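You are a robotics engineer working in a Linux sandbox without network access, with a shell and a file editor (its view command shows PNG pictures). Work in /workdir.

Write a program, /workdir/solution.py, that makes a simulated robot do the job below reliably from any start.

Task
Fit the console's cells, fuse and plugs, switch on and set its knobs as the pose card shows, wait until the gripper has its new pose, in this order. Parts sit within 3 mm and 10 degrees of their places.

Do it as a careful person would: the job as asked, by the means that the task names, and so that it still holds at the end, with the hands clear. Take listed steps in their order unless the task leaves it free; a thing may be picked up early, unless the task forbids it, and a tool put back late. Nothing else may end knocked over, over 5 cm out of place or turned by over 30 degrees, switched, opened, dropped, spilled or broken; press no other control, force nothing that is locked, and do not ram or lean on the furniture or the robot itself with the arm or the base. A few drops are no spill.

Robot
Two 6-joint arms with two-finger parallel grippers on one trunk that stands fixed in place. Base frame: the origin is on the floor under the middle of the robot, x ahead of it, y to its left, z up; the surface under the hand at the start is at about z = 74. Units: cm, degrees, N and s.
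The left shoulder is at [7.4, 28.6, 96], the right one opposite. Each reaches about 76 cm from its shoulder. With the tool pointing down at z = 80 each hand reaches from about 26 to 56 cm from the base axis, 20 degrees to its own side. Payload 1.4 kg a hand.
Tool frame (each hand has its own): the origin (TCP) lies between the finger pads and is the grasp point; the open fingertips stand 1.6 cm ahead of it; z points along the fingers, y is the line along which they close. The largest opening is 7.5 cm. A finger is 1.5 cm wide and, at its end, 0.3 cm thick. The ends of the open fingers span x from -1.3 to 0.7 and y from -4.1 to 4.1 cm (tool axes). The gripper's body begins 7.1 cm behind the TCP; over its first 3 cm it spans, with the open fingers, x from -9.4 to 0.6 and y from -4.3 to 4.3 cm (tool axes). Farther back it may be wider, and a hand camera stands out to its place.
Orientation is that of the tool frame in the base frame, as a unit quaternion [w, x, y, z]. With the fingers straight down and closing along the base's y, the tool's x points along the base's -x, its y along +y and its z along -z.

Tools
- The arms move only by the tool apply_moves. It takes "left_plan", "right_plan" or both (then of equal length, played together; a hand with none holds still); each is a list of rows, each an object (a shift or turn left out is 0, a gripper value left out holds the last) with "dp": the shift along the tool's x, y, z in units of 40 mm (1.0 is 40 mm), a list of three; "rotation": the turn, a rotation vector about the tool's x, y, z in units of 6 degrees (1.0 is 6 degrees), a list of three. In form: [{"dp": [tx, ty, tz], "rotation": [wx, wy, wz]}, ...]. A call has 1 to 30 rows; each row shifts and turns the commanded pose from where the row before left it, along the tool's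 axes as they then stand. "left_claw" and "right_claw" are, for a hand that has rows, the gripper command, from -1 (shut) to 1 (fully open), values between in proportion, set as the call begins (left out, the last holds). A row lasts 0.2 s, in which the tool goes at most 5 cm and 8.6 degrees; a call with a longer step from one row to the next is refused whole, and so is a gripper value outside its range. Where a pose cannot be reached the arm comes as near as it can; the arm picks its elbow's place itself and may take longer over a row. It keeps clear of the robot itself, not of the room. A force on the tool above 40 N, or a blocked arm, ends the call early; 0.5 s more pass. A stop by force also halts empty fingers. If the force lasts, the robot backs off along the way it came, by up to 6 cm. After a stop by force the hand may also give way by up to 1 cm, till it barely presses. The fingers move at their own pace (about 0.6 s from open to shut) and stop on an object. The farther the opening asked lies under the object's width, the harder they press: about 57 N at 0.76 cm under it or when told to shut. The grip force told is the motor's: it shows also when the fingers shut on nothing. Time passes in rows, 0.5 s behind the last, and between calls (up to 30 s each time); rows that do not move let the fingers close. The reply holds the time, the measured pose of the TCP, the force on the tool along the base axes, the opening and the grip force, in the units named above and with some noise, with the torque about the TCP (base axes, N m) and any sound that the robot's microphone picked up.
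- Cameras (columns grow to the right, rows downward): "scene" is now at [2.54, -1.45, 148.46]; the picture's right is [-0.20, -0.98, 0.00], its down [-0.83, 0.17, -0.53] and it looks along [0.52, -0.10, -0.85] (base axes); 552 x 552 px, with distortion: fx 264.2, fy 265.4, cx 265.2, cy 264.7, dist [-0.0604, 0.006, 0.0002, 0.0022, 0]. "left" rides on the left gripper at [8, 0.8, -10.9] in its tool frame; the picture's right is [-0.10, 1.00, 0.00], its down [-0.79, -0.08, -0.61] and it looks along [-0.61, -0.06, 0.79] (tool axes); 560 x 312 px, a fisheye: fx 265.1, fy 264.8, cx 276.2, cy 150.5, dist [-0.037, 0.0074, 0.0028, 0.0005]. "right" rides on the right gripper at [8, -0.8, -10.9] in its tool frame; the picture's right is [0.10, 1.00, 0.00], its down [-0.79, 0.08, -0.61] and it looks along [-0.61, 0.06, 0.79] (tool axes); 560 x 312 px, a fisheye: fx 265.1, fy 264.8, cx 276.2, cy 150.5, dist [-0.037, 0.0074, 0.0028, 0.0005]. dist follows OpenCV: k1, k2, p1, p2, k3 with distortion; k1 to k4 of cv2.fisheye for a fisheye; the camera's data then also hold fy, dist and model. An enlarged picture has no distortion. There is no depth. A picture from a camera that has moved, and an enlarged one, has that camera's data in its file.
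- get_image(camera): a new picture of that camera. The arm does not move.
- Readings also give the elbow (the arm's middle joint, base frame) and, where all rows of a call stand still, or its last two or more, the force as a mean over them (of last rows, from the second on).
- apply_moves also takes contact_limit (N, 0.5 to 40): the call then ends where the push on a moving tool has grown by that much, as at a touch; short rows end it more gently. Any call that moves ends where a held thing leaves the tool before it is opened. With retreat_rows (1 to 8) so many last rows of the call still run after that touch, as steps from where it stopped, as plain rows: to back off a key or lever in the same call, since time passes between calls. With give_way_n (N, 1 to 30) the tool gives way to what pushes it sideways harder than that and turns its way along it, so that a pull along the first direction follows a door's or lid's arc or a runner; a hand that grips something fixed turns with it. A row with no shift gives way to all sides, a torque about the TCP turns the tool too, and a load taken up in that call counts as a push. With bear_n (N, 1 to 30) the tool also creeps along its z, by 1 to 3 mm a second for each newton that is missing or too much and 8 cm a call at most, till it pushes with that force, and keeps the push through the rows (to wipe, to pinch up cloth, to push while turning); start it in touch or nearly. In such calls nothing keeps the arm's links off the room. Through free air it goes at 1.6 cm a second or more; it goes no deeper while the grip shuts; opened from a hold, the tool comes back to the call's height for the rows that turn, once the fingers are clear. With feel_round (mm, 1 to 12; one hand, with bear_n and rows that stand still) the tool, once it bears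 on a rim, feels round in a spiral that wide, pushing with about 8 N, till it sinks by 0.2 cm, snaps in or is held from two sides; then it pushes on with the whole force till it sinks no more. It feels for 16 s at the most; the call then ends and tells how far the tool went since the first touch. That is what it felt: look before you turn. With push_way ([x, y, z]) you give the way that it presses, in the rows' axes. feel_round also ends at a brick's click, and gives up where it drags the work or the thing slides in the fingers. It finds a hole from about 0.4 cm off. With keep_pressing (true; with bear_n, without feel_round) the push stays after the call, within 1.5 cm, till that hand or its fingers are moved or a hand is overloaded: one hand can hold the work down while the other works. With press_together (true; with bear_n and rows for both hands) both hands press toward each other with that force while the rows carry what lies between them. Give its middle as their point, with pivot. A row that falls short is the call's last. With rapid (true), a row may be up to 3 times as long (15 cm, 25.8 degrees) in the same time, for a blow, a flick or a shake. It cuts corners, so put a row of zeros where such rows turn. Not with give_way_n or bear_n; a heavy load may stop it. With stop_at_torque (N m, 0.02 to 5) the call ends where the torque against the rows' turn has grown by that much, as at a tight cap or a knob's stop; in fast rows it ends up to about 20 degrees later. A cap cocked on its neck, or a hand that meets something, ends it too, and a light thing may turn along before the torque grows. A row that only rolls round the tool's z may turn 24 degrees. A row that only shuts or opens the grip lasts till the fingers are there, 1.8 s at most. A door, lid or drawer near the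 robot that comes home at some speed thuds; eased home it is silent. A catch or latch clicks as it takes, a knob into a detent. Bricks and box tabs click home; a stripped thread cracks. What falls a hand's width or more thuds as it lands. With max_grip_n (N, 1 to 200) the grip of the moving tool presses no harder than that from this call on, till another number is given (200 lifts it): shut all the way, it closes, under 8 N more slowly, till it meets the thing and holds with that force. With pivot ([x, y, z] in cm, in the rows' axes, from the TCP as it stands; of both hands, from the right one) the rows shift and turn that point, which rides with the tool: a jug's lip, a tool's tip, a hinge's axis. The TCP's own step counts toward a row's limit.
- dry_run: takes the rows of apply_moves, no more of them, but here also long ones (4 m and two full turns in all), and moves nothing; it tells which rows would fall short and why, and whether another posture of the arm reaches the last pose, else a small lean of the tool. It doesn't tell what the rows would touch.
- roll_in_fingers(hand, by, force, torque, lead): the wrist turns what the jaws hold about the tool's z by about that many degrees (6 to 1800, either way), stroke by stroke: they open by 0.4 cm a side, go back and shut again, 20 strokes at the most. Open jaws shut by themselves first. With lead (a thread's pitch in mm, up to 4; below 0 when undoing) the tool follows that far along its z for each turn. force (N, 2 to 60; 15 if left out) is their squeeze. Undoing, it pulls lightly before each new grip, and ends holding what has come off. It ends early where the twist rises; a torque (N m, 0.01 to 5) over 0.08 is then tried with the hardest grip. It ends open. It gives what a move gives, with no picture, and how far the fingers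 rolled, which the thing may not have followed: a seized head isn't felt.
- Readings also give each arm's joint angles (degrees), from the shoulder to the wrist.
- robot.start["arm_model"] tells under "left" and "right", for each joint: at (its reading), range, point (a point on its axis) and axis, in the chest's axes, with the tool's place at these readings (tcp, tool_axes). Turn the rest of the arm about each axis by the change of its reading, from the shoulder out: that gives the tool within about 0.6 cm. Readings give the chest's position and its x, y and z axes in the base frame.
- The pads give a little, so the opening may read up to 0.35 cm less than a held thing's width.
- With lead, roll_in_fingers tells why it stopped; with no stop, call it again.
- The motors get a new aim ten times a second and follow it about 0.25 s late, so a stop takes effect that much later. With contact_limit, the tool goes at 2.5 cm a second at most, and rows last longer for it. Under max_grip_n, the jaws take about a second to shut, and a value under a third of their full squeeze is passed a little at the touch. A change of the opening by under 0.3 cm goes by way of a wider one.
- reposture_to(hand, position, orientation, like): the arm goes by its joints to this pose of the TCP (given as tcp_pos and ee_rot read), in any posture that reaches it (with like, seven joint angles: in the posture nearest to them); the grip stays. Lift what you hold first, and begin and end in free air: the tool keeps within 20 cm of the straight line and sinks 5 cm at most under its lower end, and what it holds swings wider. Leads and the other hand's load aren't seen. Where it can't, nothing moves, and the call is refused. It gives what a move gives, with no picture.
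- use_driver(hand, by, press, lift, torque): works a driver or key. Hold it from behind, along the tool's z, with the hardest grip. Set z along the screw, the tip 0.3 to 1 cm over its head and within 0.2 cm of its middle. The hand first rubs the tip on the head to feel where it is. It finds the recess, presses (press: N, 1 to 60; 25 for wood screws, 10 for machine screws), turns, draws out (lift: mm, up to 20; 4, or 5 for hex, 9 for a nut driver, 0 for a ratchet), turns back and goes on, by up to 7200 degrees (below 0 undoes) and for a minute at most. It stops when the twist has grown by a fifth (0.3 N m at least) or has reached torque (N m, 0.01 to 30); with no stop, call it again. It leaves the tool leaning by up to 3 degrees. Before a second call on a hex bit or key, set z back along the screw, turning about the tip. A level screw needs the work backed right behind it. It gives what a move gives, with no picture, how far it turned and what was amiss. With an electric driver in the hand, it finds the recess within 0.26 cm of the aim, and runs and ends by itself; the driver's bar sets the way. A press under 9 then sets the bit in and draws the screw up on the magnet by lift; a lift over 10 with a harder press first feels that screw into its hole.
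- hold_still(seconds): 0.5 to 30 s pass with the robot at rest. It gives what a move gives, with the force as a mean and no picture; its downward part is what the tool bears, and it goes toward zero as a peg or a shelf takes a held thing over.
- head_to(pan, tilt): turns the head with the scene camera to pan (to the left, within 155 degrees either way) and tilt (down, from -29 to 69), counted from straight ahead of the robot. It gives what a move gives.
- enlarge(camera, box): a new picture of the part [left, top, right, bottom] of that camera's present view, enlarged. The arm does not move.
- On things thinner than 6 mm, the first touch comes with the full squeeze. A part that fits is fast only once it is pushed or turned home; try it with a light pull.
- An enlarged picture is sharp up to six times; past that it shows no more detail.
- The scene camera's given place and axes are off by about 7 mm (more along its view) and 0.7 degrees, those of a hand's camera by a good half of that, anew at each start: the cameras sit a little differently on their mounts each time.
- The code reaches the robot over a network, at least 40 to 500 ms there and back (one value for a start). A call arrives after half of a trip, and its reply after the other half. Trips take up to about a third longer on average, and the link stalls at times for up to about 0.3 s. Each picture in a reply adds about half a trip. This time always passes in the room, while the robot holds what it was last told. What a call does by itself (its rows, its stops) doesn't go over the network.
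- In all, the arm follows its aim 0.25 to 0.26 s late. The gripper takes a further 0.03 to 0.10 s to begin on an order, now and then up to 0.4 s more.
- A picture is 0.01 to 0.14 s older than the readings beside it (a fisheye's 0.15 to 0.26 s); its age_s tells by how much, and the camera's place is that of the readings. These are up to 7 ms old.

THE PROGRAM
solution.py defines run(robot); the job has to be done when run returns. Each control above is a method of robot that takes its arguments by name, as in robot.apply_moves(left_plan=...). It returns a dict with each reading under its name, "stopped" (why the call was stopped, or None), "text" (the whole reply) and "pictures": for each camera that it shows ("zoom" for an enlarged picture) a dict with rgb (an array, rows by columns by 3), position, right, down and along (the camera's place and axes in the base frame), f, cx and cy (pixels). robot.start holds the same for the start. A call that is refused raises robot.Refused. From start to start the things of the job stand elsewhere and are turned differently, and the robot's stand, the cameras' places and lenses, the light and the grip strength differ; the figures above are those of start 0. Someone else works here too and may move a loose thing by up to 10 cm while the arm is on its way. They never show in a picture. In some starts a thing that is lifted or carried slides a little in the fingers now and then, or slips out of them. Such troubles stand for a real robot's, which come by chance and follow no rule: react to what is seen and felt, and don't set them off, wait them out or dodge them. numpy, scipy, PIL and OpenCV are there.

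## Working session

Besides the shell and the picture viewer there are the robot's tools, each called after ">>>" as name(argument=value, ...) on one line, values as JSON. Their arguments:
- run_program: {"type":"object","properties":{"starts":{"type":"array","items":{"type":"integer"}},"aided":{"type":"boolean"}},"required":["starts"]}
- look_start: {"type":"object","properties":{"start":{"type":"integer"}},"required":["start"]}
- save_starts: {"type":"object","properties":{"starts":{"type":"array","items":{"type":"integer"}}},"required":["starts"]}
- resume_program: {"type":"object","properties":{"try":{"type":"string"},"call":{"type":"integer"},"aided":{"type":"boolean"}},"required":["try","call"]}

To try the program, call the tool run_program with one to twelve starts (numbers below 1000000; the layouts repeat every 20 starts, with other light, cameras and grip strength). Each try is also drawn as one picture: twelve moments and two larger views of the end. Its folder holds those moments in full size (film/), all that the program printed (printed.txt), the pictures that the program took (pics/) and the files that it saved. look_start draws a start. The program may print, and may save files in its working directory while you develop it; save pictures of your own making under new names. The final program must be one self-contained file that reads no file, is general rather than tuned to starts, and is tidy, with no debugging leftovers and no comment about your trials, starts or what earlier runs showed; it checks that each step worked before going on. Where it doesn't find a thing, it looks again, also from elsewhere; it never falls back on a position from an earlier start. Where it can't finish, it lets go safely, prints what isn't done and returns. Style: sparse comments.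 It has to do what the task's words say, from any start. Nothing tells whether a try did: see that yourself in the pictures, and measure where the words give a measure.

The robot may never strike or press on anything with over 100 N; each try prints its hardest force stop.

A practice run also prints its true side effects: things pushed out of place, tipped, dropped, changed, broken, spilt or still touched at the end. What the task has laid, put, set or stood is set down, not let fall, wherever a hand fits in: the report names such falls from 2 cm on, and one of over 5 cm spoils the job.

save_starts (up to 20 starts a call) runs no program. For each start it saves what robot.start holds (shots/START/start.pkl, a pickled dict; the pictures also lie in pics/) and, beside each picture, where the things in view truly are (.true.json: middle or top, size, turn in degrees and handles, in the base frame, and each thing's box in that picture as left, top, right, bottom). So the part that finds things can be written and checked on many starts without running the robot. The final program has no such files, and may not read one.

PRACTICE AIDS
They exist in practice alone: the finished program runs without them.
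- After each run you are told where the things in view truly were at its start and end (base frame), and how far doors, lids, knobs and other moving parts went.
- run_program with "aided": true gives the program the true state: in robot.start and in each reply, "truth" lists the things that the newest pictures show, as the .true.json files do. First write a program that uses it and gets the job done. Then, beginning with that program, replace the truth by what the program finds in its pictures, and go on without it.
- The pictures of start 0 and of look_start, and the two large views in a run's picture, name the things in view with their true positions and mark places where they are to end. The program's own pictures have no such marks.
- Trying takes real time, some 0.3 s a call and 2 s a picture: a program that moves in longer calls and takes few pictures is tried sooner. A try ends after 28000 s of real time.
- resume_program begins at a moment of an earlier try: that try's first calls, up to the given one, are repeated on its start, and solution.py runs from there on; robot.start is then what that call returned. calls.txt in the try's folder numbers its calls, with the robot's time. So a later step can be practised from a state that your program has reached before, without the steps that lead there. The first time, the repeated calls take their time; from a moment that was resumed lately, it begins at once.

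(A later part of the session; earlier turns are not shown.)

>>> run_program(starts=[9,10,13])

```text
start 9: the program ran to its end; ended at 498 s after 440 calls; force stops 0; side effects: none; picture: runs/024_start9/film.png
truly, at the start (base frame, cm): console cell middle [39.3, -26.6, 76.0], turned -135.0 degrees; console cell middle [36.1, -23.4, 76.0], turned 45.0 degrees; console cell middle [32.9, -20.2, 76.0], turned -135.0 degrees; console cell middle [29.8, -17.0, 76.0], turned -135.0 degrees; console fuse middle [60.1, 10.6, 75.9], turned -135.0 degrees; red servo plug middle [53.1, -17.3, 76.4], turned -135.0 degrees; yellow servo plug middle [47.2, -23.3, 76.4], turned -135.0 degrees; green servo plug middle [56.1, -14.4, 76.4], turned -135.0 degrees; blue servo plug middle [50.1, -20.3, 76.4], turned -135.0 degrees; trainer arm middle [77.9, 5.5, 77.9], turned 45.0 degrees; claw dial middle [41.9, -8.4, 79.4], turned to 54.0 degrees (shut 0.0, open 270.0); console switch middle [38.0, -12.1, 78.7], turned to -12.0 degrees (shut -12.0, open 12.0); roll dial middle [46.2, -4.2, 79.4], turned to 135.0 degrees (shut 0.0, open 270.0); lift dial middle [50.4, 0.1, 79.4], turned to 0.0 degrees (shut 0.0, open 270.0); blue wiping cloth middle [34.4, -46.8, 75.4], its own corners [[35.5, -63.6, 74.1], [49.1, -50.3, 74.1], [32.1, -31.7, 74.1], [20.5, -42.4, 74.1]], 45% lying open; servo console middle [49.1, -6.0, 77.3], turned -135.0 degrees
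truly, at the end (base frame, cm): console cell middle [45.2, -17.6, 79.2], turned -135.0 degrees; console cell middle [42.8, -15.3, 79.3], turned -135.0 degrees; console cell middle [47.7, -10.5, 79.3], turned -135.0 degrees; console cell middle [50.0, -12.8, 79.2], turned -135.0 degrees; console fuse middle [60.1, 10.6, 75.9], turned -135.0 degrees; red servo plug middle [53.1, -17.3, 76.4], turned -135.0 degrees; yellow servo plug middle [47.2, -23.3, 76.4], turned -135.0 degrees; green servo plug middle [56.1, -14.4, 76.4], turned -135.0 degrees; blue servo plug middle [50.1, -20.3, 76.4], turned -135.0 degrees; trainer arm middle [77.9, 5.5, 77.9], turned 45.0 degrees; blue wiping cloth middle [34.4, -46.8, 75.4], its own corners [[35.5, -63.6, 74.1], [49.1, -50.3, 74.1], [32.1, -31.7, 74.1], [20.5, -42.4, 74.1]], 45% lying open; console switch middle [38.0, -12.1, 78.7], turned to -12.0 degrees (shut -12.0, open 12.0); claw dial middle [41.9, -8.4, 79.4], turned to 54.0 degrees (shut 0.0, open 270.0); pan dial middle [54.7, 4.3, 79.4], turned to 54.0 degrees (shut 0.0, open 270.0); lift dial middle [50.4, 0.1, 79.4], turned to 0.0 degrees (shut 0.0, open 270.0); roll dial middle [46.2, -4.2, 79.4], turned to 135.0 degrees (shut 0.0, open 270.0)
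truly, parts that move: claw dial turns from 0 (shut) to 270 (open) degrees: 54 at the start, 54 to 54 on the way, 54 at the end; console switch turns from -12 (shut) to 12 (open) degrees: -12 at the start, -12 to -12 on the way, -12 at the end; roll dial turns from 0 (shut) to 270 (open) degrees: 135 at the start, 135 to 135 on the way, 135 at the end; lift dial turns from 0 (shut) to 270 (open) degrees: 0 at the start, 0 to 0 on the way, 0 at the end; pan dial turns from 0 (shut) to 270 (open) degrees: 54 at the start, 54 to 54 on the way, 54 at the end
cell 1 done
cell 2 done
cell 3 done
cell 4 done

start 10: the program crashed; ended at 53 s after 26 calls; force stops 0; side effects: none; picture: runs/024_start10/film.png
truly, at the start (base frame, cm): console cell middle [39.3, -26.6, 76.0], turned -135.0 degrees; console cell middle [36.1, -23.4, 76.0], turned 45.0 degrees; console cell middle [32.9, -20.2, 76.0], turned -135.0 degrees; console cell middle [29.8, -17.0, 76.0], turned -135.0 degrees; console fuse middle [60.1, 10.6, 75.9], turned -135.0 degrees; red servo plug middle [53.1, -17.3, 76.4], turned -135.0 degrees; yellow servo plug middle [47.2, -23.3, 76.4], turned -135.0 degrees; green servo plug middle [56.1, -14.4, 76.4], turned -135.0 degrees; blue servo plug middle [50.1, -20.3, 76.4], turned -135.0 degrees; trainer arm middle [77.9, 5.5, 77.9], turned 45.0 degrees; console switch middle [38.0, -12.1, 78.7], turned to -12.0 degrees (shut -12.0, open 12.0); claw dial middle [41.9, -8.4, 79.4], turned to 54.0 degrees (shut 0.0, open 270.0); roll dial middle [46.2, -4.2, 79.4], turned to 135.0 degrees (shut 0.0, open 270.0); lift dial middle [50.4, 0.1, 79.4], turned to 0.0 degrees (shut 0.0, open 270.0); blue wiping cloth middle [34.4,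 -46.8, 75.4], its own corners [[35.5, -63.6, 74.1], [49.1, -50.3, 74.1], [32.1, -31.7, 74.1], [20.5, -42.4, 74.1]], 45% lying open; servo console middle [49.1, -6.0, 77.3], turned -135.0 degrees
truly, at the end (base frame, cm): console cell middle [39.3, -26.6, 76.0], turned -135.0 degrees; console cell middle [36.1, -23.4, 76.0], turned 45.0 degrees; console cell middle [32.9, -20.2, 76.0], turned -135.0 degrees; console cell middle [31.9, -14.7, 75.9], turned -135.0 degrees; console fuse middle [60.1, 10.6, 75.9], turned -135.0 degrees; red servo plug middle [53.1, -17.3, 76.4], turned -135.0 degrees; yellow servo plug middle [47.2, -23.3, 76.4], turned -135.0 degrees; green servo plug middle [56.1, -14.4, 76.4], turned -135.0 degrees; blue servo plug middle [50.1, -20.3, 76.4], turned -135.0 degrees; trainer arm middle [77.9, 5.5, 77.9], turned 45.0 degrees; console switch middle [38.0, -12.1, 78.7], turned to -12.0 degrees (shut -12.0, open 12.0); claw dial middle [41.9, -8.4, 79.4], turned to 54.0 degrees (shut 0.0, open 270.0); roll dial middle [46.2, -4.2, 79.4], turned to 135.0 degrees (shut 0.0, open 270.0); servo console middle [49.1, -6.0, 77.3], turned -135.0 degrees; lift dial middle [50.4, 0.1, 79.4], turned to 0.0 degrees (shut 0.0, open 270.0); blue wiping cloth middle [34.4, -46.8, 75.4], its own corners [[35.5, -63.6, 74.1], [49.1, -50.3, 74.1], [32.1, -31.7, 74.1], [20.5, -42.4, 74.1]], 45% lying open
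truly, parts that move: console switch turns from -12 (shut) to 12 (open) degrees: -12 at the start, -12 to -12 on the way, -12 at the end; claw dial turns from 0 (shut) to 270 (open) degrees: 54 at the start, 54 to 54 on the way, 54 at the end; roll dial turns from 0 (shut) to 270 (open) degrees: 135 at the start, 135 to 135 on the way, 135 at the end; lift dial turns from 0 (shut) to 270 (open) degrees: 0 at the start, 0 to 0 on the way, 0 at the end; pan dial turns from 0 (shut) to 270 (open) degrees: 54 at the start, 54 to 54 on the way, 54 at the end
Traceback (most recent call last):
  File "solution.py", line 1379, in run
    try: main(SPY[0])
         ~~~~^^^^^^^^
  File "solution.py", line 1392, in misplace
    job.take(cell,hand,grip_pose((0,0,-.35),180 if cell.T[0,0]>0 else 0,12))
    ~~~~~~~~^^^^^^^^^^^^^^^^^^^^^^^^^^^^^^^^^^^^^^^^^^^^^^^^^^^^^^^^^^^^^^^^
  File "solution.py", line 1105, in take
    hand.guide(part.T, .3 if part.astray else .15, watch)
    ~~~~~~~~~~^^^^^^^^^^^^^^^^^^^^^^^^^^^^^^^^^^^^^^^^^^^
  File "solution.py", line 917, in guide
    update = watch(self.look())
  File "solution.py", line 1098, in watch
    raise Trouble('the %s is not where it was' % part.name)
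<run_path>.Trouble: the cell is not where it was

start 13: the program ran to its end; ended at 485 s after 533 calls; force stops 0; side effects: none; picture: runs/024_start13/film.png
truly, at the start (base frame, cm): console cell middle [39.3, -26.6, 76.0], turned -135.0 degrees; console cell middle [36.1, -23.4, 76.0], turned 45.0 degrees; console cell middle [32.9, -20.2, 76.0], turned -135.0 degrees; console cell middle [29.8, -17.0, 76.0], turned -135.0 degrees; console fuse middle [60.1, 10.6, 75.9], turned -135.0 degrees; red servo plug middle [53.1, -17.3, 76.4], turned -135.0 degrees; yellow servo plug middle [47.2, -23.3, 76.4], turned -135.0 degrees; green servo plug middle [56.1, -14.4, 76.4], turned -135.0 degrees; blue servo plug middle [50.1, -20.3, 76.4], turned -135.0 degrees; trainer arm middle [77.9, 5.5, 77.9], turned 45.0 degrees; claw dial middle [41.9, -8.4, 79.4], turned to 54.0 degrees (shut 0.0, open 270.0); console switch middle [38.0, -12.1, 78.7], turned to -12.0 degrees (shut -12.0, open 12.0); roll dial middle [46.2, -4.2, 79.4], turned to 135.0 degrees (shut 0.0, open 270.0); lift dial middle [50.4, 0.1, 79.4], turned to 0.0 degrees (shut 0.0, open 270.0); servo console middle [49.1, -6.0, 77.3], turned -135.0 degrees; pan dial middle [54.7, 4.3, 79.4], turned to 54.0 degrees (shut 0.0, open 270.0)
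truly, at the end (base frame, cm): console cell middle [50.0, -12.8, 79.2], turned -135.0 degrees; console cell middle [42.8, -15.3, 79.2], turned -135.0 degrees; console cell middle [47.7, -10.5, 79.2], turned -135.0 degrees; console cell middle [45.2, -17.6, 79.2], turned -135.0 degrees; console fuse middle [60.1, 10.6, 75.9], turned -135.0 degrees; red servo plug middle [53.1, -17.3, 76.4], turned -135.0 degrees; yellow servo plug middle [47.2, -23.3, 76.4], turned -135.0 degrees; green servo plug middle [56.1, -14.4, 76.4], turned -135.0 degrees; blue servo plug middle [50.1, -20.3, 76.4], turned -135.0 degrees; trainer arm middle [77.9, 5.5, 77.9], turned 45.0 degrees; blue wiping cloth middle [34.4, -46.8, 75.4], its own corners [[35.5, -63.6, 74.1], [49.1, -50.3, 74.1], [32.1, -31.7, 74.1], [20.5, -42.4, 74.1]], 45% lying open; console switch middle [38.0, -12.1, 78.7], turned to -12.0 degrees (shut -12.0, open 12.0); claw dial middle [41.9, -8.4, 79.4], turned to 54.0 degrees (shut 0.0, open 270.0); pan dial middle [54.7, 4.3, 79.4], turned to 54.0 degrees (shut 0.0, open 270.0); lift dial middle [50.4, 0.1, 79.4], turned to 0.0 degrees (shut 0.0, open 270.0); roll dial middle [46.2, -4.2, 79.4], turned to 135.0 degrees (shut 0.0, open 270.0)
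truly, parts that move: claw dial turns from 0 (shut) to 270 (open) degrees: 54 at the start, 54 to 54 on the way, 54 at the end; console switch turns from -12 (shut) to 12 (open) degrees: -12 at the start, -12 to -12 on the way, -12 at the end; roll dial turns from 0 (shut) to 270 (open) degrees: 135 at the start, 135 to 135 on the way, 135 at the end; lift dial turns from 0 (shut) to 270 (open) degrees: 0 at the start, 0 to 0 on the way, 0 at the end; pan dial turns from 0 (shut) to 270 (open) degrees: 54 at the start, 54 to 54 on the way, 54 at the end
Trying again: the right hand does not come to its place
cell 1 done
cell 2 done
cell 3 done
cell 4 done
```

```bash
cd /workdir; n=$(grep -n "Trying" runs/024_start13/log.txt | cut -d: -f1); grep -n "^cell\|== take\|Trying" runs/024_start13/log.txt | cut -c1-100 | sed -n 9,30p; sed -n $((n-60)),${n}p runs/024_start13/log.txt | grep "guide\|take\|>>" | cut -c1-150; sed -n $((n-8)),${n}p runs/024_start13/log.txt | cut -c1-150
```

```text
156:cell [17.79 -5.79 -2.7 ] 1.7 0.84
157:cell [24.29  7.67 -2.7 ] -5.5 0.8
158:cell [18.77  3.28 -2.7 ] -175.7 0.76
159:cell [31.18 -1.55 -2.7 ] -6.1 0.72
160:== take cell right lean 12
192:== take cell right lean 6
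231:Trying again: the right hand does not come to its place
236:cell [ 10.88 -11.92  -2.7 ] 89.8 0.9
238:cell [24.28  7.66 -2.7 ] -5.5 0.79
239:cell [18.76  3.27 -2.7 ] -175.7 0.76
240:cell [31.18 -1.56 -2.7 ] -6.0 0.7
241:== take cell right lean 0
282:== take cell right lean 6
316:cell 1 done
317:== take cell right lean 0
344:== take cell right lean 3
377:cell 2 done
378:== take cell right lean 12
409:== take cell right lean 0
444:cell 3 done
445:== take cell right lean 12
492:== take cell right lean 0
  guide [0.15 0.02 0.06] [ 0.02 -0.07  0.14] 1
  guide [-0.23 -0.18 -1.58] [-0.18 -0.25  0.44] 1
  guide [-0.15 -0.05 -0.68] [-0.19  0.2   0.19] 1
  guide [ 0.01 -0.04 -0.2 ] [-0.16 -0.78  0.16] 1
== take cell right lean 6
  guide [ 0.28 -0.28 -3.01] [ 1.16 -0.11  0.42] 1
  guide [ 0.09 -0.05 -1.27] [ 0.21 -0.19  0.09] 1
  guide [ 0.07  0.1  -0.5 ] [ 0.26 -1.45 -0.06] 1
  guide [ 0.1   0.11 -0.44] [ 0.19 -0.28 -0.09] 1
  guide [ 0.1   0.11 -0.47] [ 0.2  -0.6  -0.11] 1
  guide [ 0.08  0.12 -0.47] [ 0.31 -1.08 -0.03] 1
  guide [ 0.09  0.13 -0.42] [ 0.35 -0.3  -0.2 ] 1
  guide [ 0.1   0.12 -0.46] [ 0.37 -0.41 -0.18] 1
  guide [ 0.09  0.12 -0.46] [ 0.38 -0.73 -0.15] 1
  guide [ 0.08  0.11 -0.47] [ 0.3  -1.12 -0.05] 1
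  guide [ 0.09  0.13 -0.43] [ 0.34 -0.31 -0.14] 1
  guide [ 0.09  0.11 -0.47] [ 0.32 -0.75 -0.13] 1
  guide [ 0.08  0.11 -0.47] [ 0.35 -1.1  -0.12] 1
    recheck cell 89 134 100 136 [ 0.46  0.   -0.    0.   -0.   -0.05]
  guide [ 0.09  0.13 -0.43] [ 0.34 -0.31 -0.14] 1
    nudge [-0.19  0.    1.22 -1.78  0.    0.  ] err [ 0.22 -0.39 -0.58  1.01  0.06  0.06] F [-0.21 -1.49  7.3 ]
    recheck cell 88 134 98 136 [ 0.46 -0.    0.   -0.    0.   -0.29]
  guide [ 0.09  0.11 -0.47] [ 0.32 -0.75 -0.13] 1
    nudge [-0.17 -0.    1.32 -1.93  0.    0.  ] err [ 0.15 -0.29 -0.8   1.34 -0.01  0.01] F [ 0.36 -1.48  8.2 ]
    recheck cell 86 134 93 136 [ 0.32 -0.01 -0.    0.   -0.   -0.38]
  guide [ 0.08  0.11 -0.47] [ 0.35 -1.1  -0.12] 1
Trying again: the right hand does not come to its place
```

```bash
cd /workdir && wc -l src/*.py && ls keep dev runs | head -100
```

```text
  141 src/a_base.py
  255 src/b_view.py
  258 src/c_parts.py
  295 src/d_hand.py
  397 src/e_job.py
 1346 total
dev:
Ts0.pkl
Ts1.pkl
after.py
ba.py
bench.py
build.sh
dbg.py
ed.py
fake.py
fitk.py
full.py
handfind.py
kin.py
lib0.py
meas.py
mont.py
nstat.py
plans.py
shiftscan.py
slide.py
slidetest.py
stats.py
t.py
tail.py
vis.py
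x1.py
x2.py
x3.py
xa.py

keep:
src_v1
src_v2
src_v3
src_v4
v1.py

runs:
002_start1
003_start0
004_start0
005_start0
006_start0
007_start1
008_start1
009_start2
010_start3
011_start4
012_start5
013_start6
014_start7
015_start8
016_start9
017_start10
017_start11
017_start12
017_start13
018_start14
018_start15
018_start16
018_start17
018_start18
018_start19
019_start20
019_start21
019_start22
019_start23
019_start24
019_start25
019_start26
019_start27
020_start21
020_start23
020_start24
020_start25
020_start28
020_start29
020_start30
020_start31
021_start29
021_start32
021_start33
021_start34
021_start35
021_start36
021_start37
021_start38
021_start39
021_start40
021_start41
021_start42
022_start10
022_start9
023_start10
023_start9
024_start10
024_start13
024_start9
```

```bash
cd /workdir && cat src/a_base.py src/b_view.py
```

```text
"""Fit the servo console's cells, fuse and plugs, switch it on and set its knobs as the pose card shows.

Places are kept in the console's frame: x to its right, y away from its front, z up from its face plate (cm).
"""
from contextlib import suppress
from functools import partial
from itertools import product

import cv2
import numpy as np
from numpy.linalg import inv, norm
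from scipy.ndimage import gaussian_filter1d
from scipy.optimize import least_squares
from scipy.spatial.transform import Rotation

# ---------------------------------------------------------------- geometry

UP = np.array([0., 0., 1.])


def rot(v):
    return Rotation.from_rotvec(v).as_matrix()


def rotvec(T):
    return Rotation.from_matrix(T[:3, :3]).as_rotvec()


def frame(R=np.eye(3), p=(0, 0, 0)):
    T = np.eye(4)
    T[:3, :3], T[:3, 3] = R, p
    return T


def twist(x):
    return frame(rot(x[3:]), x[:3])


def shift(x=0, y=0, z=0):
    return frame(p=(x, y, z))


def turn(axis, degrees):
    return frame(rot(np.eye(3)['xyz'.index(axis)] * np.radians(degrees)))


def apply(T, points):
    return np.asarray(points) @ T[:3, :3].T + T[:3, 3]


def heading(v):
    return np.degrees(np.arctan2(v[1], v[0]))


def wrap(degrees):
    return (degrees + 180) % 360 - 180


def gap(A, B):
    """The shift and turn that take pose A to pose B, along the axes they are given in."""
    return np.r_[B[:3, 3] - A[:3, 3], rotvec(B @ inv(A))]


def moved(T, step):
    return frame(rot(step[3:]) @ T[:3, :3], T[:3, 3] + step[:3])


def spread(cm, degrees):
    return np.diag(np.r_[np.ones(3) * cm, np.ones(3) * np.radians(degrees)] ** 2)


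def block(centre, size):
    corners = [[x, y, z] for x in (-.5, .5) for y in (-.5, .5) for z in (-.5, .5)]
    return np.array(centre) + np.array(corners) * size


def ring(centre, radius, count=24):
    a = np.linspace(0, 2 * np.pi, count, endpoint=False)
    return np.array(centre) + radius * np.c_[np.cos(a), np.sin(a), 0 * a]


def rod(x0, x1, radius):
    return np.r_[ring((0, 0, x0), radius), ring((0, 0, x1), radius)][:, ::-1]


# ---------------------------------------------------------------- what the things look like

COLOURS = ('red', 'yellow', 'green', 'blue')
HUE = dict(red=0, orange=17, amber=27, yellow=46, green=137, blue=218)
PAINT = dict(red=(.85, .22, .22), yellow=(1, .8, .2), green=(.22, .68, .33), blue=(.2, .42, .9), dark=(.25, .29, .34))

PLATE = (14.505, 7.205)
MAT_Z = -3.4
KNOBS = {c: (-11.2 + 6 * i, -3.4) for i, c in enumerate(COLOURS)}
KNOB_RADIUS, KNOB_TOP = 1.27, 2.06
DIAL_ZERO, DIAL_STEP = 225, 27
SOCKETS = {c: (-12.2 + 3.4 * i, 4.6) for i, c in enumerate(COLOURS)}
BAYS = ((4.2, 5.4), (4.2, 2.1), (11, 5.4), (11, 2.1))
HOLDER = (-11.8, .8)
SWITCH = (12.2, -3.6)

SOLIDS = ([(c, np.r_[ring((*p, 0), KNOB_RADIUS), ring((*p, KNOB_TOP), KNOB_RADIUS)]) for c, p in KNOBS.items()]
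          + [('dark', block((*p, .45), (1.88, 1.36, .9))) for p in SOCKETS.values()]
          + [('dark', block((*p, .7), (5.9, 2.1, 1.4))) for p in BAYS]
          + [('orange', block((*HOLDER, .33), (2.08, .76, .65))), ('red', block((*SWITCH, .4), (1.8, 2.6, .8)))])

# One finger in the tool's axes, y counted outward from its pad.
FINGERTIP = np.array([(.65, .01, 1.6), (.65, .29, 1.6), (-.45, .01, 1.6), (.69, .54, 0), (-1.88, .01, 0)])
FINGER = np.r_[FINGERTIP, [(1.1, 0, -5.5), (1.1, 2.6, -5.5), (-6, 0, -4), (-6, 2.6, -4)]]
PALM = block((-4.4, 0, -9), (10, 11.5, 4.4))
TIP = 1.6


def printed_edges():
    """Points on the edges of the plate's print, their normals toward the white, and the paint behind them."""
    edges = []

    def rectangle(centre, half, counts, paint, side=1):
        for axis in (0, 1):
            for sign in (-1, 1):
                out, along = sign * np.eye(3)[axis], np.eye(3)[1 - axis]
                for k in np.linspace(-1, 1, counts[1 - axis]) * (half[1 - axis] - .2):
                    edges.append((centre + out * half[axis] + along * k, side * out, PAINT[paint]))

    rectangle((0, 0, -.017), PLATE, (60, 30), 'dark', -1)
    rectangle((*SWITCH, .03), (1.1, 1.5), (6, 8), 'dark')
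    for c in COLOURS:
        rectangle((*SOCKETS[c], 0), (1.4, 1.2), (8, 8), c)
        for a in np.radians([DIAL_ZERO - DIAL_STEP * (k + d) for k in range(10) for d in (1 / 3, 2 / 3)]):
            out = np.array([np.cos(a), np.sin(a), 0])
            edges += [((*KNOBS[c], 0) + r * out, s * out, PAINT[c]) for r, s in ((1.803, 1), (1.597, -1))]
    return [np.array(column) for column in zip(*edges)]


PRINT = printed_edges()


class Trouble(Exception):
    pass


# ---------------------------------------------------------------- pictures

def fill(image, points, value):
    cv2.fillConvexPoly(image, cv2.convexHull(np.round(np.clip(points, -5000, 5000) * 8).astype('i4')), value, shift=3)


def ramp(x, low, high):
    return np.clip((x - low) / (high - low), 0, 1)


def classes(rgb):
    """How much each pixel (white is about 1) belongs to each colour."""
    hue, sat, val = cv2.split(cv2.cvtColor(rgb.astype('f4'), cv2.COLOR_RGB2HSV))
    vivid = ramp(sat, .35, .5) * ramp(val, .1, .16)
    found = {c: ramp(np.abs(wrap(hue - a)) / (22 if a > 90 else 10), 1.5, .5) * vivid for c, a in HUE.items()}
    found['white'] = ramp(sat, .3, .2) * ramp(val, .35, .6)
    found['dark'] = ramp(val, .45, .3) * ramp(sat, .55, .45)
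    return found


def darkness(rgb):
    return -2 * np.log(rgb.min(-1) + .04)


class View:
    """An enlarged picture. Its pose T takes the console's frame to the camera's."""

    def __init__(self, picture, cast=np.ones(3, 'f4')):
        self.rgb, self.cast = cv2.GaussianBlur(picture['rgb'].astype('f4'), (0, 0), .7) / cast, cast
        self.rgb /= np.percentile(self.rgb.min(2), 97) + 1
        self.f, self.centre = picture['f'], np.array([picture['cx'], picture['cy']]) - .5
        axes = np.c_[picture['right'], picture['down'], picture['along']]
        self.told = frame(Rotation.from_matrix(axes).as_matrix(), picture['position'])
        self.size = np.array(self.rgb.shape[1::-1])
        self.hidden = np.zeros(self.rgb.shape[:2], 'u1')
        self.T = None

    def project(self, T, points):
        p = apply(T, points)
        return p[..., :2] / np.maximum(p[..., 2:], .5) * self.f + self.centre

    def sample(self, pixels, image=None):
        x, y = np.moveaxis(pixels.astype('f4'), -1, 0)
        return cv2.remap(self.rgb if image is None else image, x, y, cv2.INTER_LINEAR, borderMode=cv2.BORDER_REPLICATE)

    def cover(self, T, solids, margin=2):
        mask = np.zeros_like(self.hidden)
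        for solid in solids:
            if apply(T, solid)[:, 2].min() > 1:
                fill(mask, self.project(T, solid), 1)
        return cv2.dilate(mask, np.ones((2 * margin + 1,) * 2, 'u1'))

    def shows(self, pixels, mask=0):
        grid = np.atleast_3d(pixels.T).T
        free = self.sample(grid, self.hidden | mask).reshape(pixels.shape[:-1]) == 0
        return free & (pixels > 3).all(-1) & (pixels < self.size - 4).all(-1)

    def frames(self, T):
        return 5 < T[2, 3] < 30 and (np.abs(self.project(T, (0, 0, 0)) - self.size / 2) < self.size * .55).all()

    def from_above(self, T, half, step):
        """The plane z = 0 of frame T as a map (columns along x, rows along y), and where it is in view."""
        x, y = np.meshgrid(*[np.arange(-round(h / step), round(h / step) + 1) * step for h in half])
        pixels = self.project(T, np.dstack([x, y, 0 * x]))
        blur = step * self.f / max(T[2, 3], 5) / 2.5
        return self.sample(pixels, cv2.GaussianBlur(self.rgb, (0, 0), blur)), self.shows(pixels)

    def balance(self):
        """Take the plate for white."""
        rgb, seen = self.from_above(self.T, PLATE, .25)
        rgb = rgb[seen & (rgb.min(2) > .7 * rgb.max(2))]
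        if len(rgb) > 200 and np.percentile(rgb.mean(1), 70) > .6:
            white = np.median(rgb[rgb.sum(1) >= np.percentile(rgb.sum(1), 70)], 0)
            self.rgb, self.cast = self.rgb / white, self.cast * white / white.mean()


class Fit:
    """Refines x in the pose A @ twist(x) @ B, from the prior (x, cov), on the edges that find() gives."""

    def __init__(self, view, find, A, B, cov, reaches, x=np.zeros(6), start=None):
        prior, mean = inv(cov), x
        x = mean if start is None else start
        for reach in reaches:
            points, normals, seen, self.tried = find(view, A @ twist(x) @ B, reach)
            for cut in (reach, reach / 2, max(reach / 4, .7)):
                middle = apply(twist(x) @ B, points)
                p = apply(A, middle)
                miss = ((seen - view.project(A, middle)) * normals).sum(1)
                d = np.c_[normals, -(normals * p[:, :2]).sum(1) / p[:, 2]] * (view.f / p[:, 2:]) @ A[:3, :3]
                J = np.c_[d, np.cross(middle - x[:3], d)]
                weight = 2 / (1 + (miss / cut) ** 2) ** 2
                self.cov = inv(prior + J.T @ (J * weight[:, None]))
                x = x + self.cov @ (J.T @ (weight * miss) - prior @ (x - mean))
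        self.x, self.T = x, A @ twist(x) @ B
        self.hits = int((np.abs(miss) < 1.2).sum())
        self.share = self.hits / max(self.tried, 1)


def steepest(score, slope, steps):
    """Where each row of slope peaks near the best of score."""
    rows = np.arange(len(score))
    j = np.clip(score.argmax(1), 3, score.shape[1] - 4)
    best = score[rows, j]
    j = j + np.array([slope[rows, j + d] for d in range(-2, 3)]).argmax(0) - 2
    left, mid, right = (slope[rows, j + d] for d in (-1, 0, 1))
    return steps[j] + .5 * np.clip(.5 * (left - right) / np.minimum(left - 2 * mid + right, -1e-6), -1, 1), best


NO_EDGES = np.zeros((0, 3)), np.zeros((0, 2)), np.zeros((0, 2)), 0


def print_edges(view, T, reach):
    points, outward, paint = PRINT
    at = view.project(T, points)
    normals = (view.project(T, points + .01 * np.cross(outward, UP)) - at)[:, ::-1] * (1, -1)
    normals /= norm(normals, axis=1, keepdims=True) + 1e-9
    scale = ((view.project(T, points + .01 * outward) - at) * normals).sum(1) * 100
    normals *= np.sign(scale)[:, None]
    ok = view.shows(at, view.cover(T, [s for _, s in SOLIDS])) & (apply(T, points)[:, 2] > 2) & (np.abs(scale) > 7)
    if not ok.any():
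        return NO_EDGES
    points, normals, at, paint = points[ok], normals[ok], at[ok], paint[ok, None]
    steps = np.arange(-reach - 3, reach + 3.1, .5)
    line = view.sample(at[:, None] + steps[:, None] * normals[:, None]) + .03
    white = line[:, 8:]
    got, want = np.log(line[:, :-8] / white), np.log(paint)
    alike = (got * want).sum(2) / (norm(got, axis=2) * norm(want, axis=2) + 1e-6)
    neutral = np.exp(-(np.log(white.max(2) / white.min(2)) / .5) ** 2)
    slope = ((line[:, 6:-2] - line[:, 2:-6]) * (1 - paint)).sum(2) / ((1 - paint) ** 2).sum(2)
    slope /= white.mean(2).max(1, keepdims=True)
    offset, score = steepest(slope * ramp(alike, .8, .92) * neutral, slope, steps[4:-4])
    ok = score > .12
    return points[ok], normals[ok], (at + offset[:, None] * normals)[ok], len(ok)


def contour(view, T, solid):
    """Points along the outline of a convex solid, and their outward normals in the picture."""
    at = view.project(T, solid)
    hull = cv2.convexHull(at.astype('f4'), returnPoints=False)[:, 0]
    hull = np.r_[hull, hull[0]]
    sides = np.diff(at[hull], axis=0)
    run = np.r_[0, np.cumsum(norm(sides, axis=1))]
    marks = np.arange(1, run[-1], max(2, run[-1] / 120))
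    side = np.searchsorted(run, marks) - 1
    return np.array([np.interp(marks, run, c) for c in solid[hull].T]).T, sides[side, ::-1] * (1, -1) / np.diff(run)[side, None]


def locate(view, T, reach, points, normals, member, keep=True):
    """Where, near these points, the pixels that member() knows come to an end."""
    at = view.project(T, points)
    ok = view.shows(at) & keep if len(at) else []
    if not np.any(ok):
        return NO_EDGES
    points, normals, at = points[ok], normals[ok], at[ok]
    span = 4 + int(view.f / 400)
    steps = np.arange(-2 * reach - span - 2, 2 * reach + span + 2.1) / 2
    line = view.sample(at[:, None] + steps[:, None] * normals[:, None])
    inside, outside = line[:, :-2 * span], line[:, 2 * span:]
    slope = norm(line[:, span + 2:2 - span] - line[:, span - 2:-2 - span], axis=2)
    drop = np.clip(member(inside) - member(outside), 0, 1)
    offset, score = steepest(slope * drop ** 2 / (inside + outside + .05).mean(2), slope, steps[span:-span])
    ok = score > .04
    return points[ok], normals[ok], (at + offset[:, None] * normals)[ok], len(ok)


def joined(edges):
    *columns, tried = zip(*edges)
    return (*map(np.concatenate, columns), sum(tried))


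def draw_console(project, shape, names, T):
    """A label picture of the console as T and project() show it."""
    labels = np.full(shape, -1, 'f4')
    flat = [('white', block((x, 0, 0), (1, 2 * PLATE[1], 0))) for x in np.linspace(-14, 14, 30)]
    flat += [(c, block((*p, 0), (2.8, 2.4, 0))) for c, p in SOCKETS.items()]
    for colour, solid in flat + sorted(SOLIDS, key=lambda s: -norm(apply(T, s[1]).mean(0))):
        if apply(T, solid)[:, 2].min() > 1:
            fill(labels, project(solid), names.index(colour))
    return [(labels == i).astype('f4') for i in range(len(names))]


def evidence(rgb, seen):
    found = classes(rgb)
    del found['amber']
    layers = np.array([m * seen * dict(white=.3, dark=.15).get(c, 1) for c, m in found.items()], 'f4')
    return list(found), 1.5 * layers - .5 * layers[:-1].sum(0)


def match_console(view, T):
    """Where the console lies when T may be some degrees off, as an edge finder of matched points."""
    k = 7
    pad = int(.16 * view.f / k)
    small = [cv2.resize(i.astype('f4'), tuple(view.size // k), interpolation=cv2.INTER_AREA) for i in (view.rgb, 1 - view.hidden)]
    names, layers = evidence(*small)
    size = view.size // k + 2 * pad
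    model = draw_console(lambda p: (view.project(T, p) + .5) / k - .5 + pad, size[::-1], names, T)
    best = -np.inf, None, None
    for angle in (-6, -3, 0, 3, 6):
        for scale in (.86, .93, 1, 1.07, 1.15):
            warp = cv2.getRotationMatrix2D(tuple(size / 2), angle, scale)
            score = sum(cv2.matchTemplate(cv2.warpAffine(m, warp, tuple(size)), seen, cv2.TM_CCORR)
                        for m, seen in zip(model, layers)) / scale ** .5
            _, top, _, corner = cv2.minMaxLoc(score)
            if top > best[0]:
                best = top, warp, corner
    _, warp, corner = best
    points = np.array([(x, y, .5) for x in range(-14, 15, 2) for y in range(-7, 8, 2)])
    at = view.project(T, points)
    ok = (at > -20).all(1) & (at < view.size + 20).all(1) & (apply(T, points)[:, 2] > 2)
    seen = (((at[ok] + .5) / k - .5 + pad) @ warp[:, :2].T + warp[:, 2] - corner + .5) * k - .5
    edges = np.r_[points[ok], points[ok]], np.repeat(np.eye(2), ok.sum(), 0) / 20, np.r_[seen, seen], 1
    return lambda *_: edges


def track_console(view, A, B, cov, x=np.zeros(6), landmarks=()):
    """The fit of the console's print, and of the parts known to stand round it, in a view; or None."""
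    def find(view, T, reach):
        found = [print_edges(view, T, reach)]
        for part in landmarks:
            if view.frames(T @ part.T):
                points, normals, seen, tried = part.edges(view, T @ part.T, reach, landmarks)
                found.append((apply(part.T, points), normals * .6, seen, tried))
        return joined(found)

    reaches = 14, 10, 6, 4, 2, 2
    fit = Fit(view, find, A, B, cov, reaches, x)
    if fit.share < .75:
        rough = Fit(view, match_console(view, A @ twist(x) @ B), A, B, cov + spread(.5, 2), (20, 20), x)
        others = [Fit(view, find, A, B, cov, reaches, x, rough.x), Fit(view, find, A, B, cov, (36, 24) + reaches, x)]
        fit = max([fit] + others, key=lambda f: f.hits * (1.2 if f is fit else 1))
    if fit.hits >= 25 and fit.share > .6:
        return fit
    return track_console(view, A, B, cov, x) if landmarks else None


def search_console(view, height):
    """Likely poses of the console in the base frame, best first, from a wide view of the table."""
    step, middle, half = .5, np.array([45, 0, height]), (45, 65)
    names, layers = evidence(*view.from_above(inv(view.told) @ frame(p=middle), half, step))
    found = []
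    for angle in range(0, 360, 5):
        R = turn('z', angle)
        model = draw_console(lambda p: apply(R, p)[:, :2] / step + 33, (67, 67), names, shift(z=99) @ turn('x', 180))
        score = sum(cv2.matchTemplate(seen, m, cv2.TM_CCORR) for m, seen in zip(model, layers))
        for _ in range(2):
            _, top, _, corner = cv2.minMaxLoc(score)
            found.append((top, frame(R[:3, :3], middle + [*(np.add(corner, 33) * step - half), 0])))
            cv2.circle(score, corner, 24, -1e6, -1)
    poses = []
    for _, T in sorted(found, key=lambda f: -f[0]):
        if all(norm(T[:3, 3] - other[:3, 3]) > 10 for other in poses):
            poses.append(T)
    return poses[:4]
```

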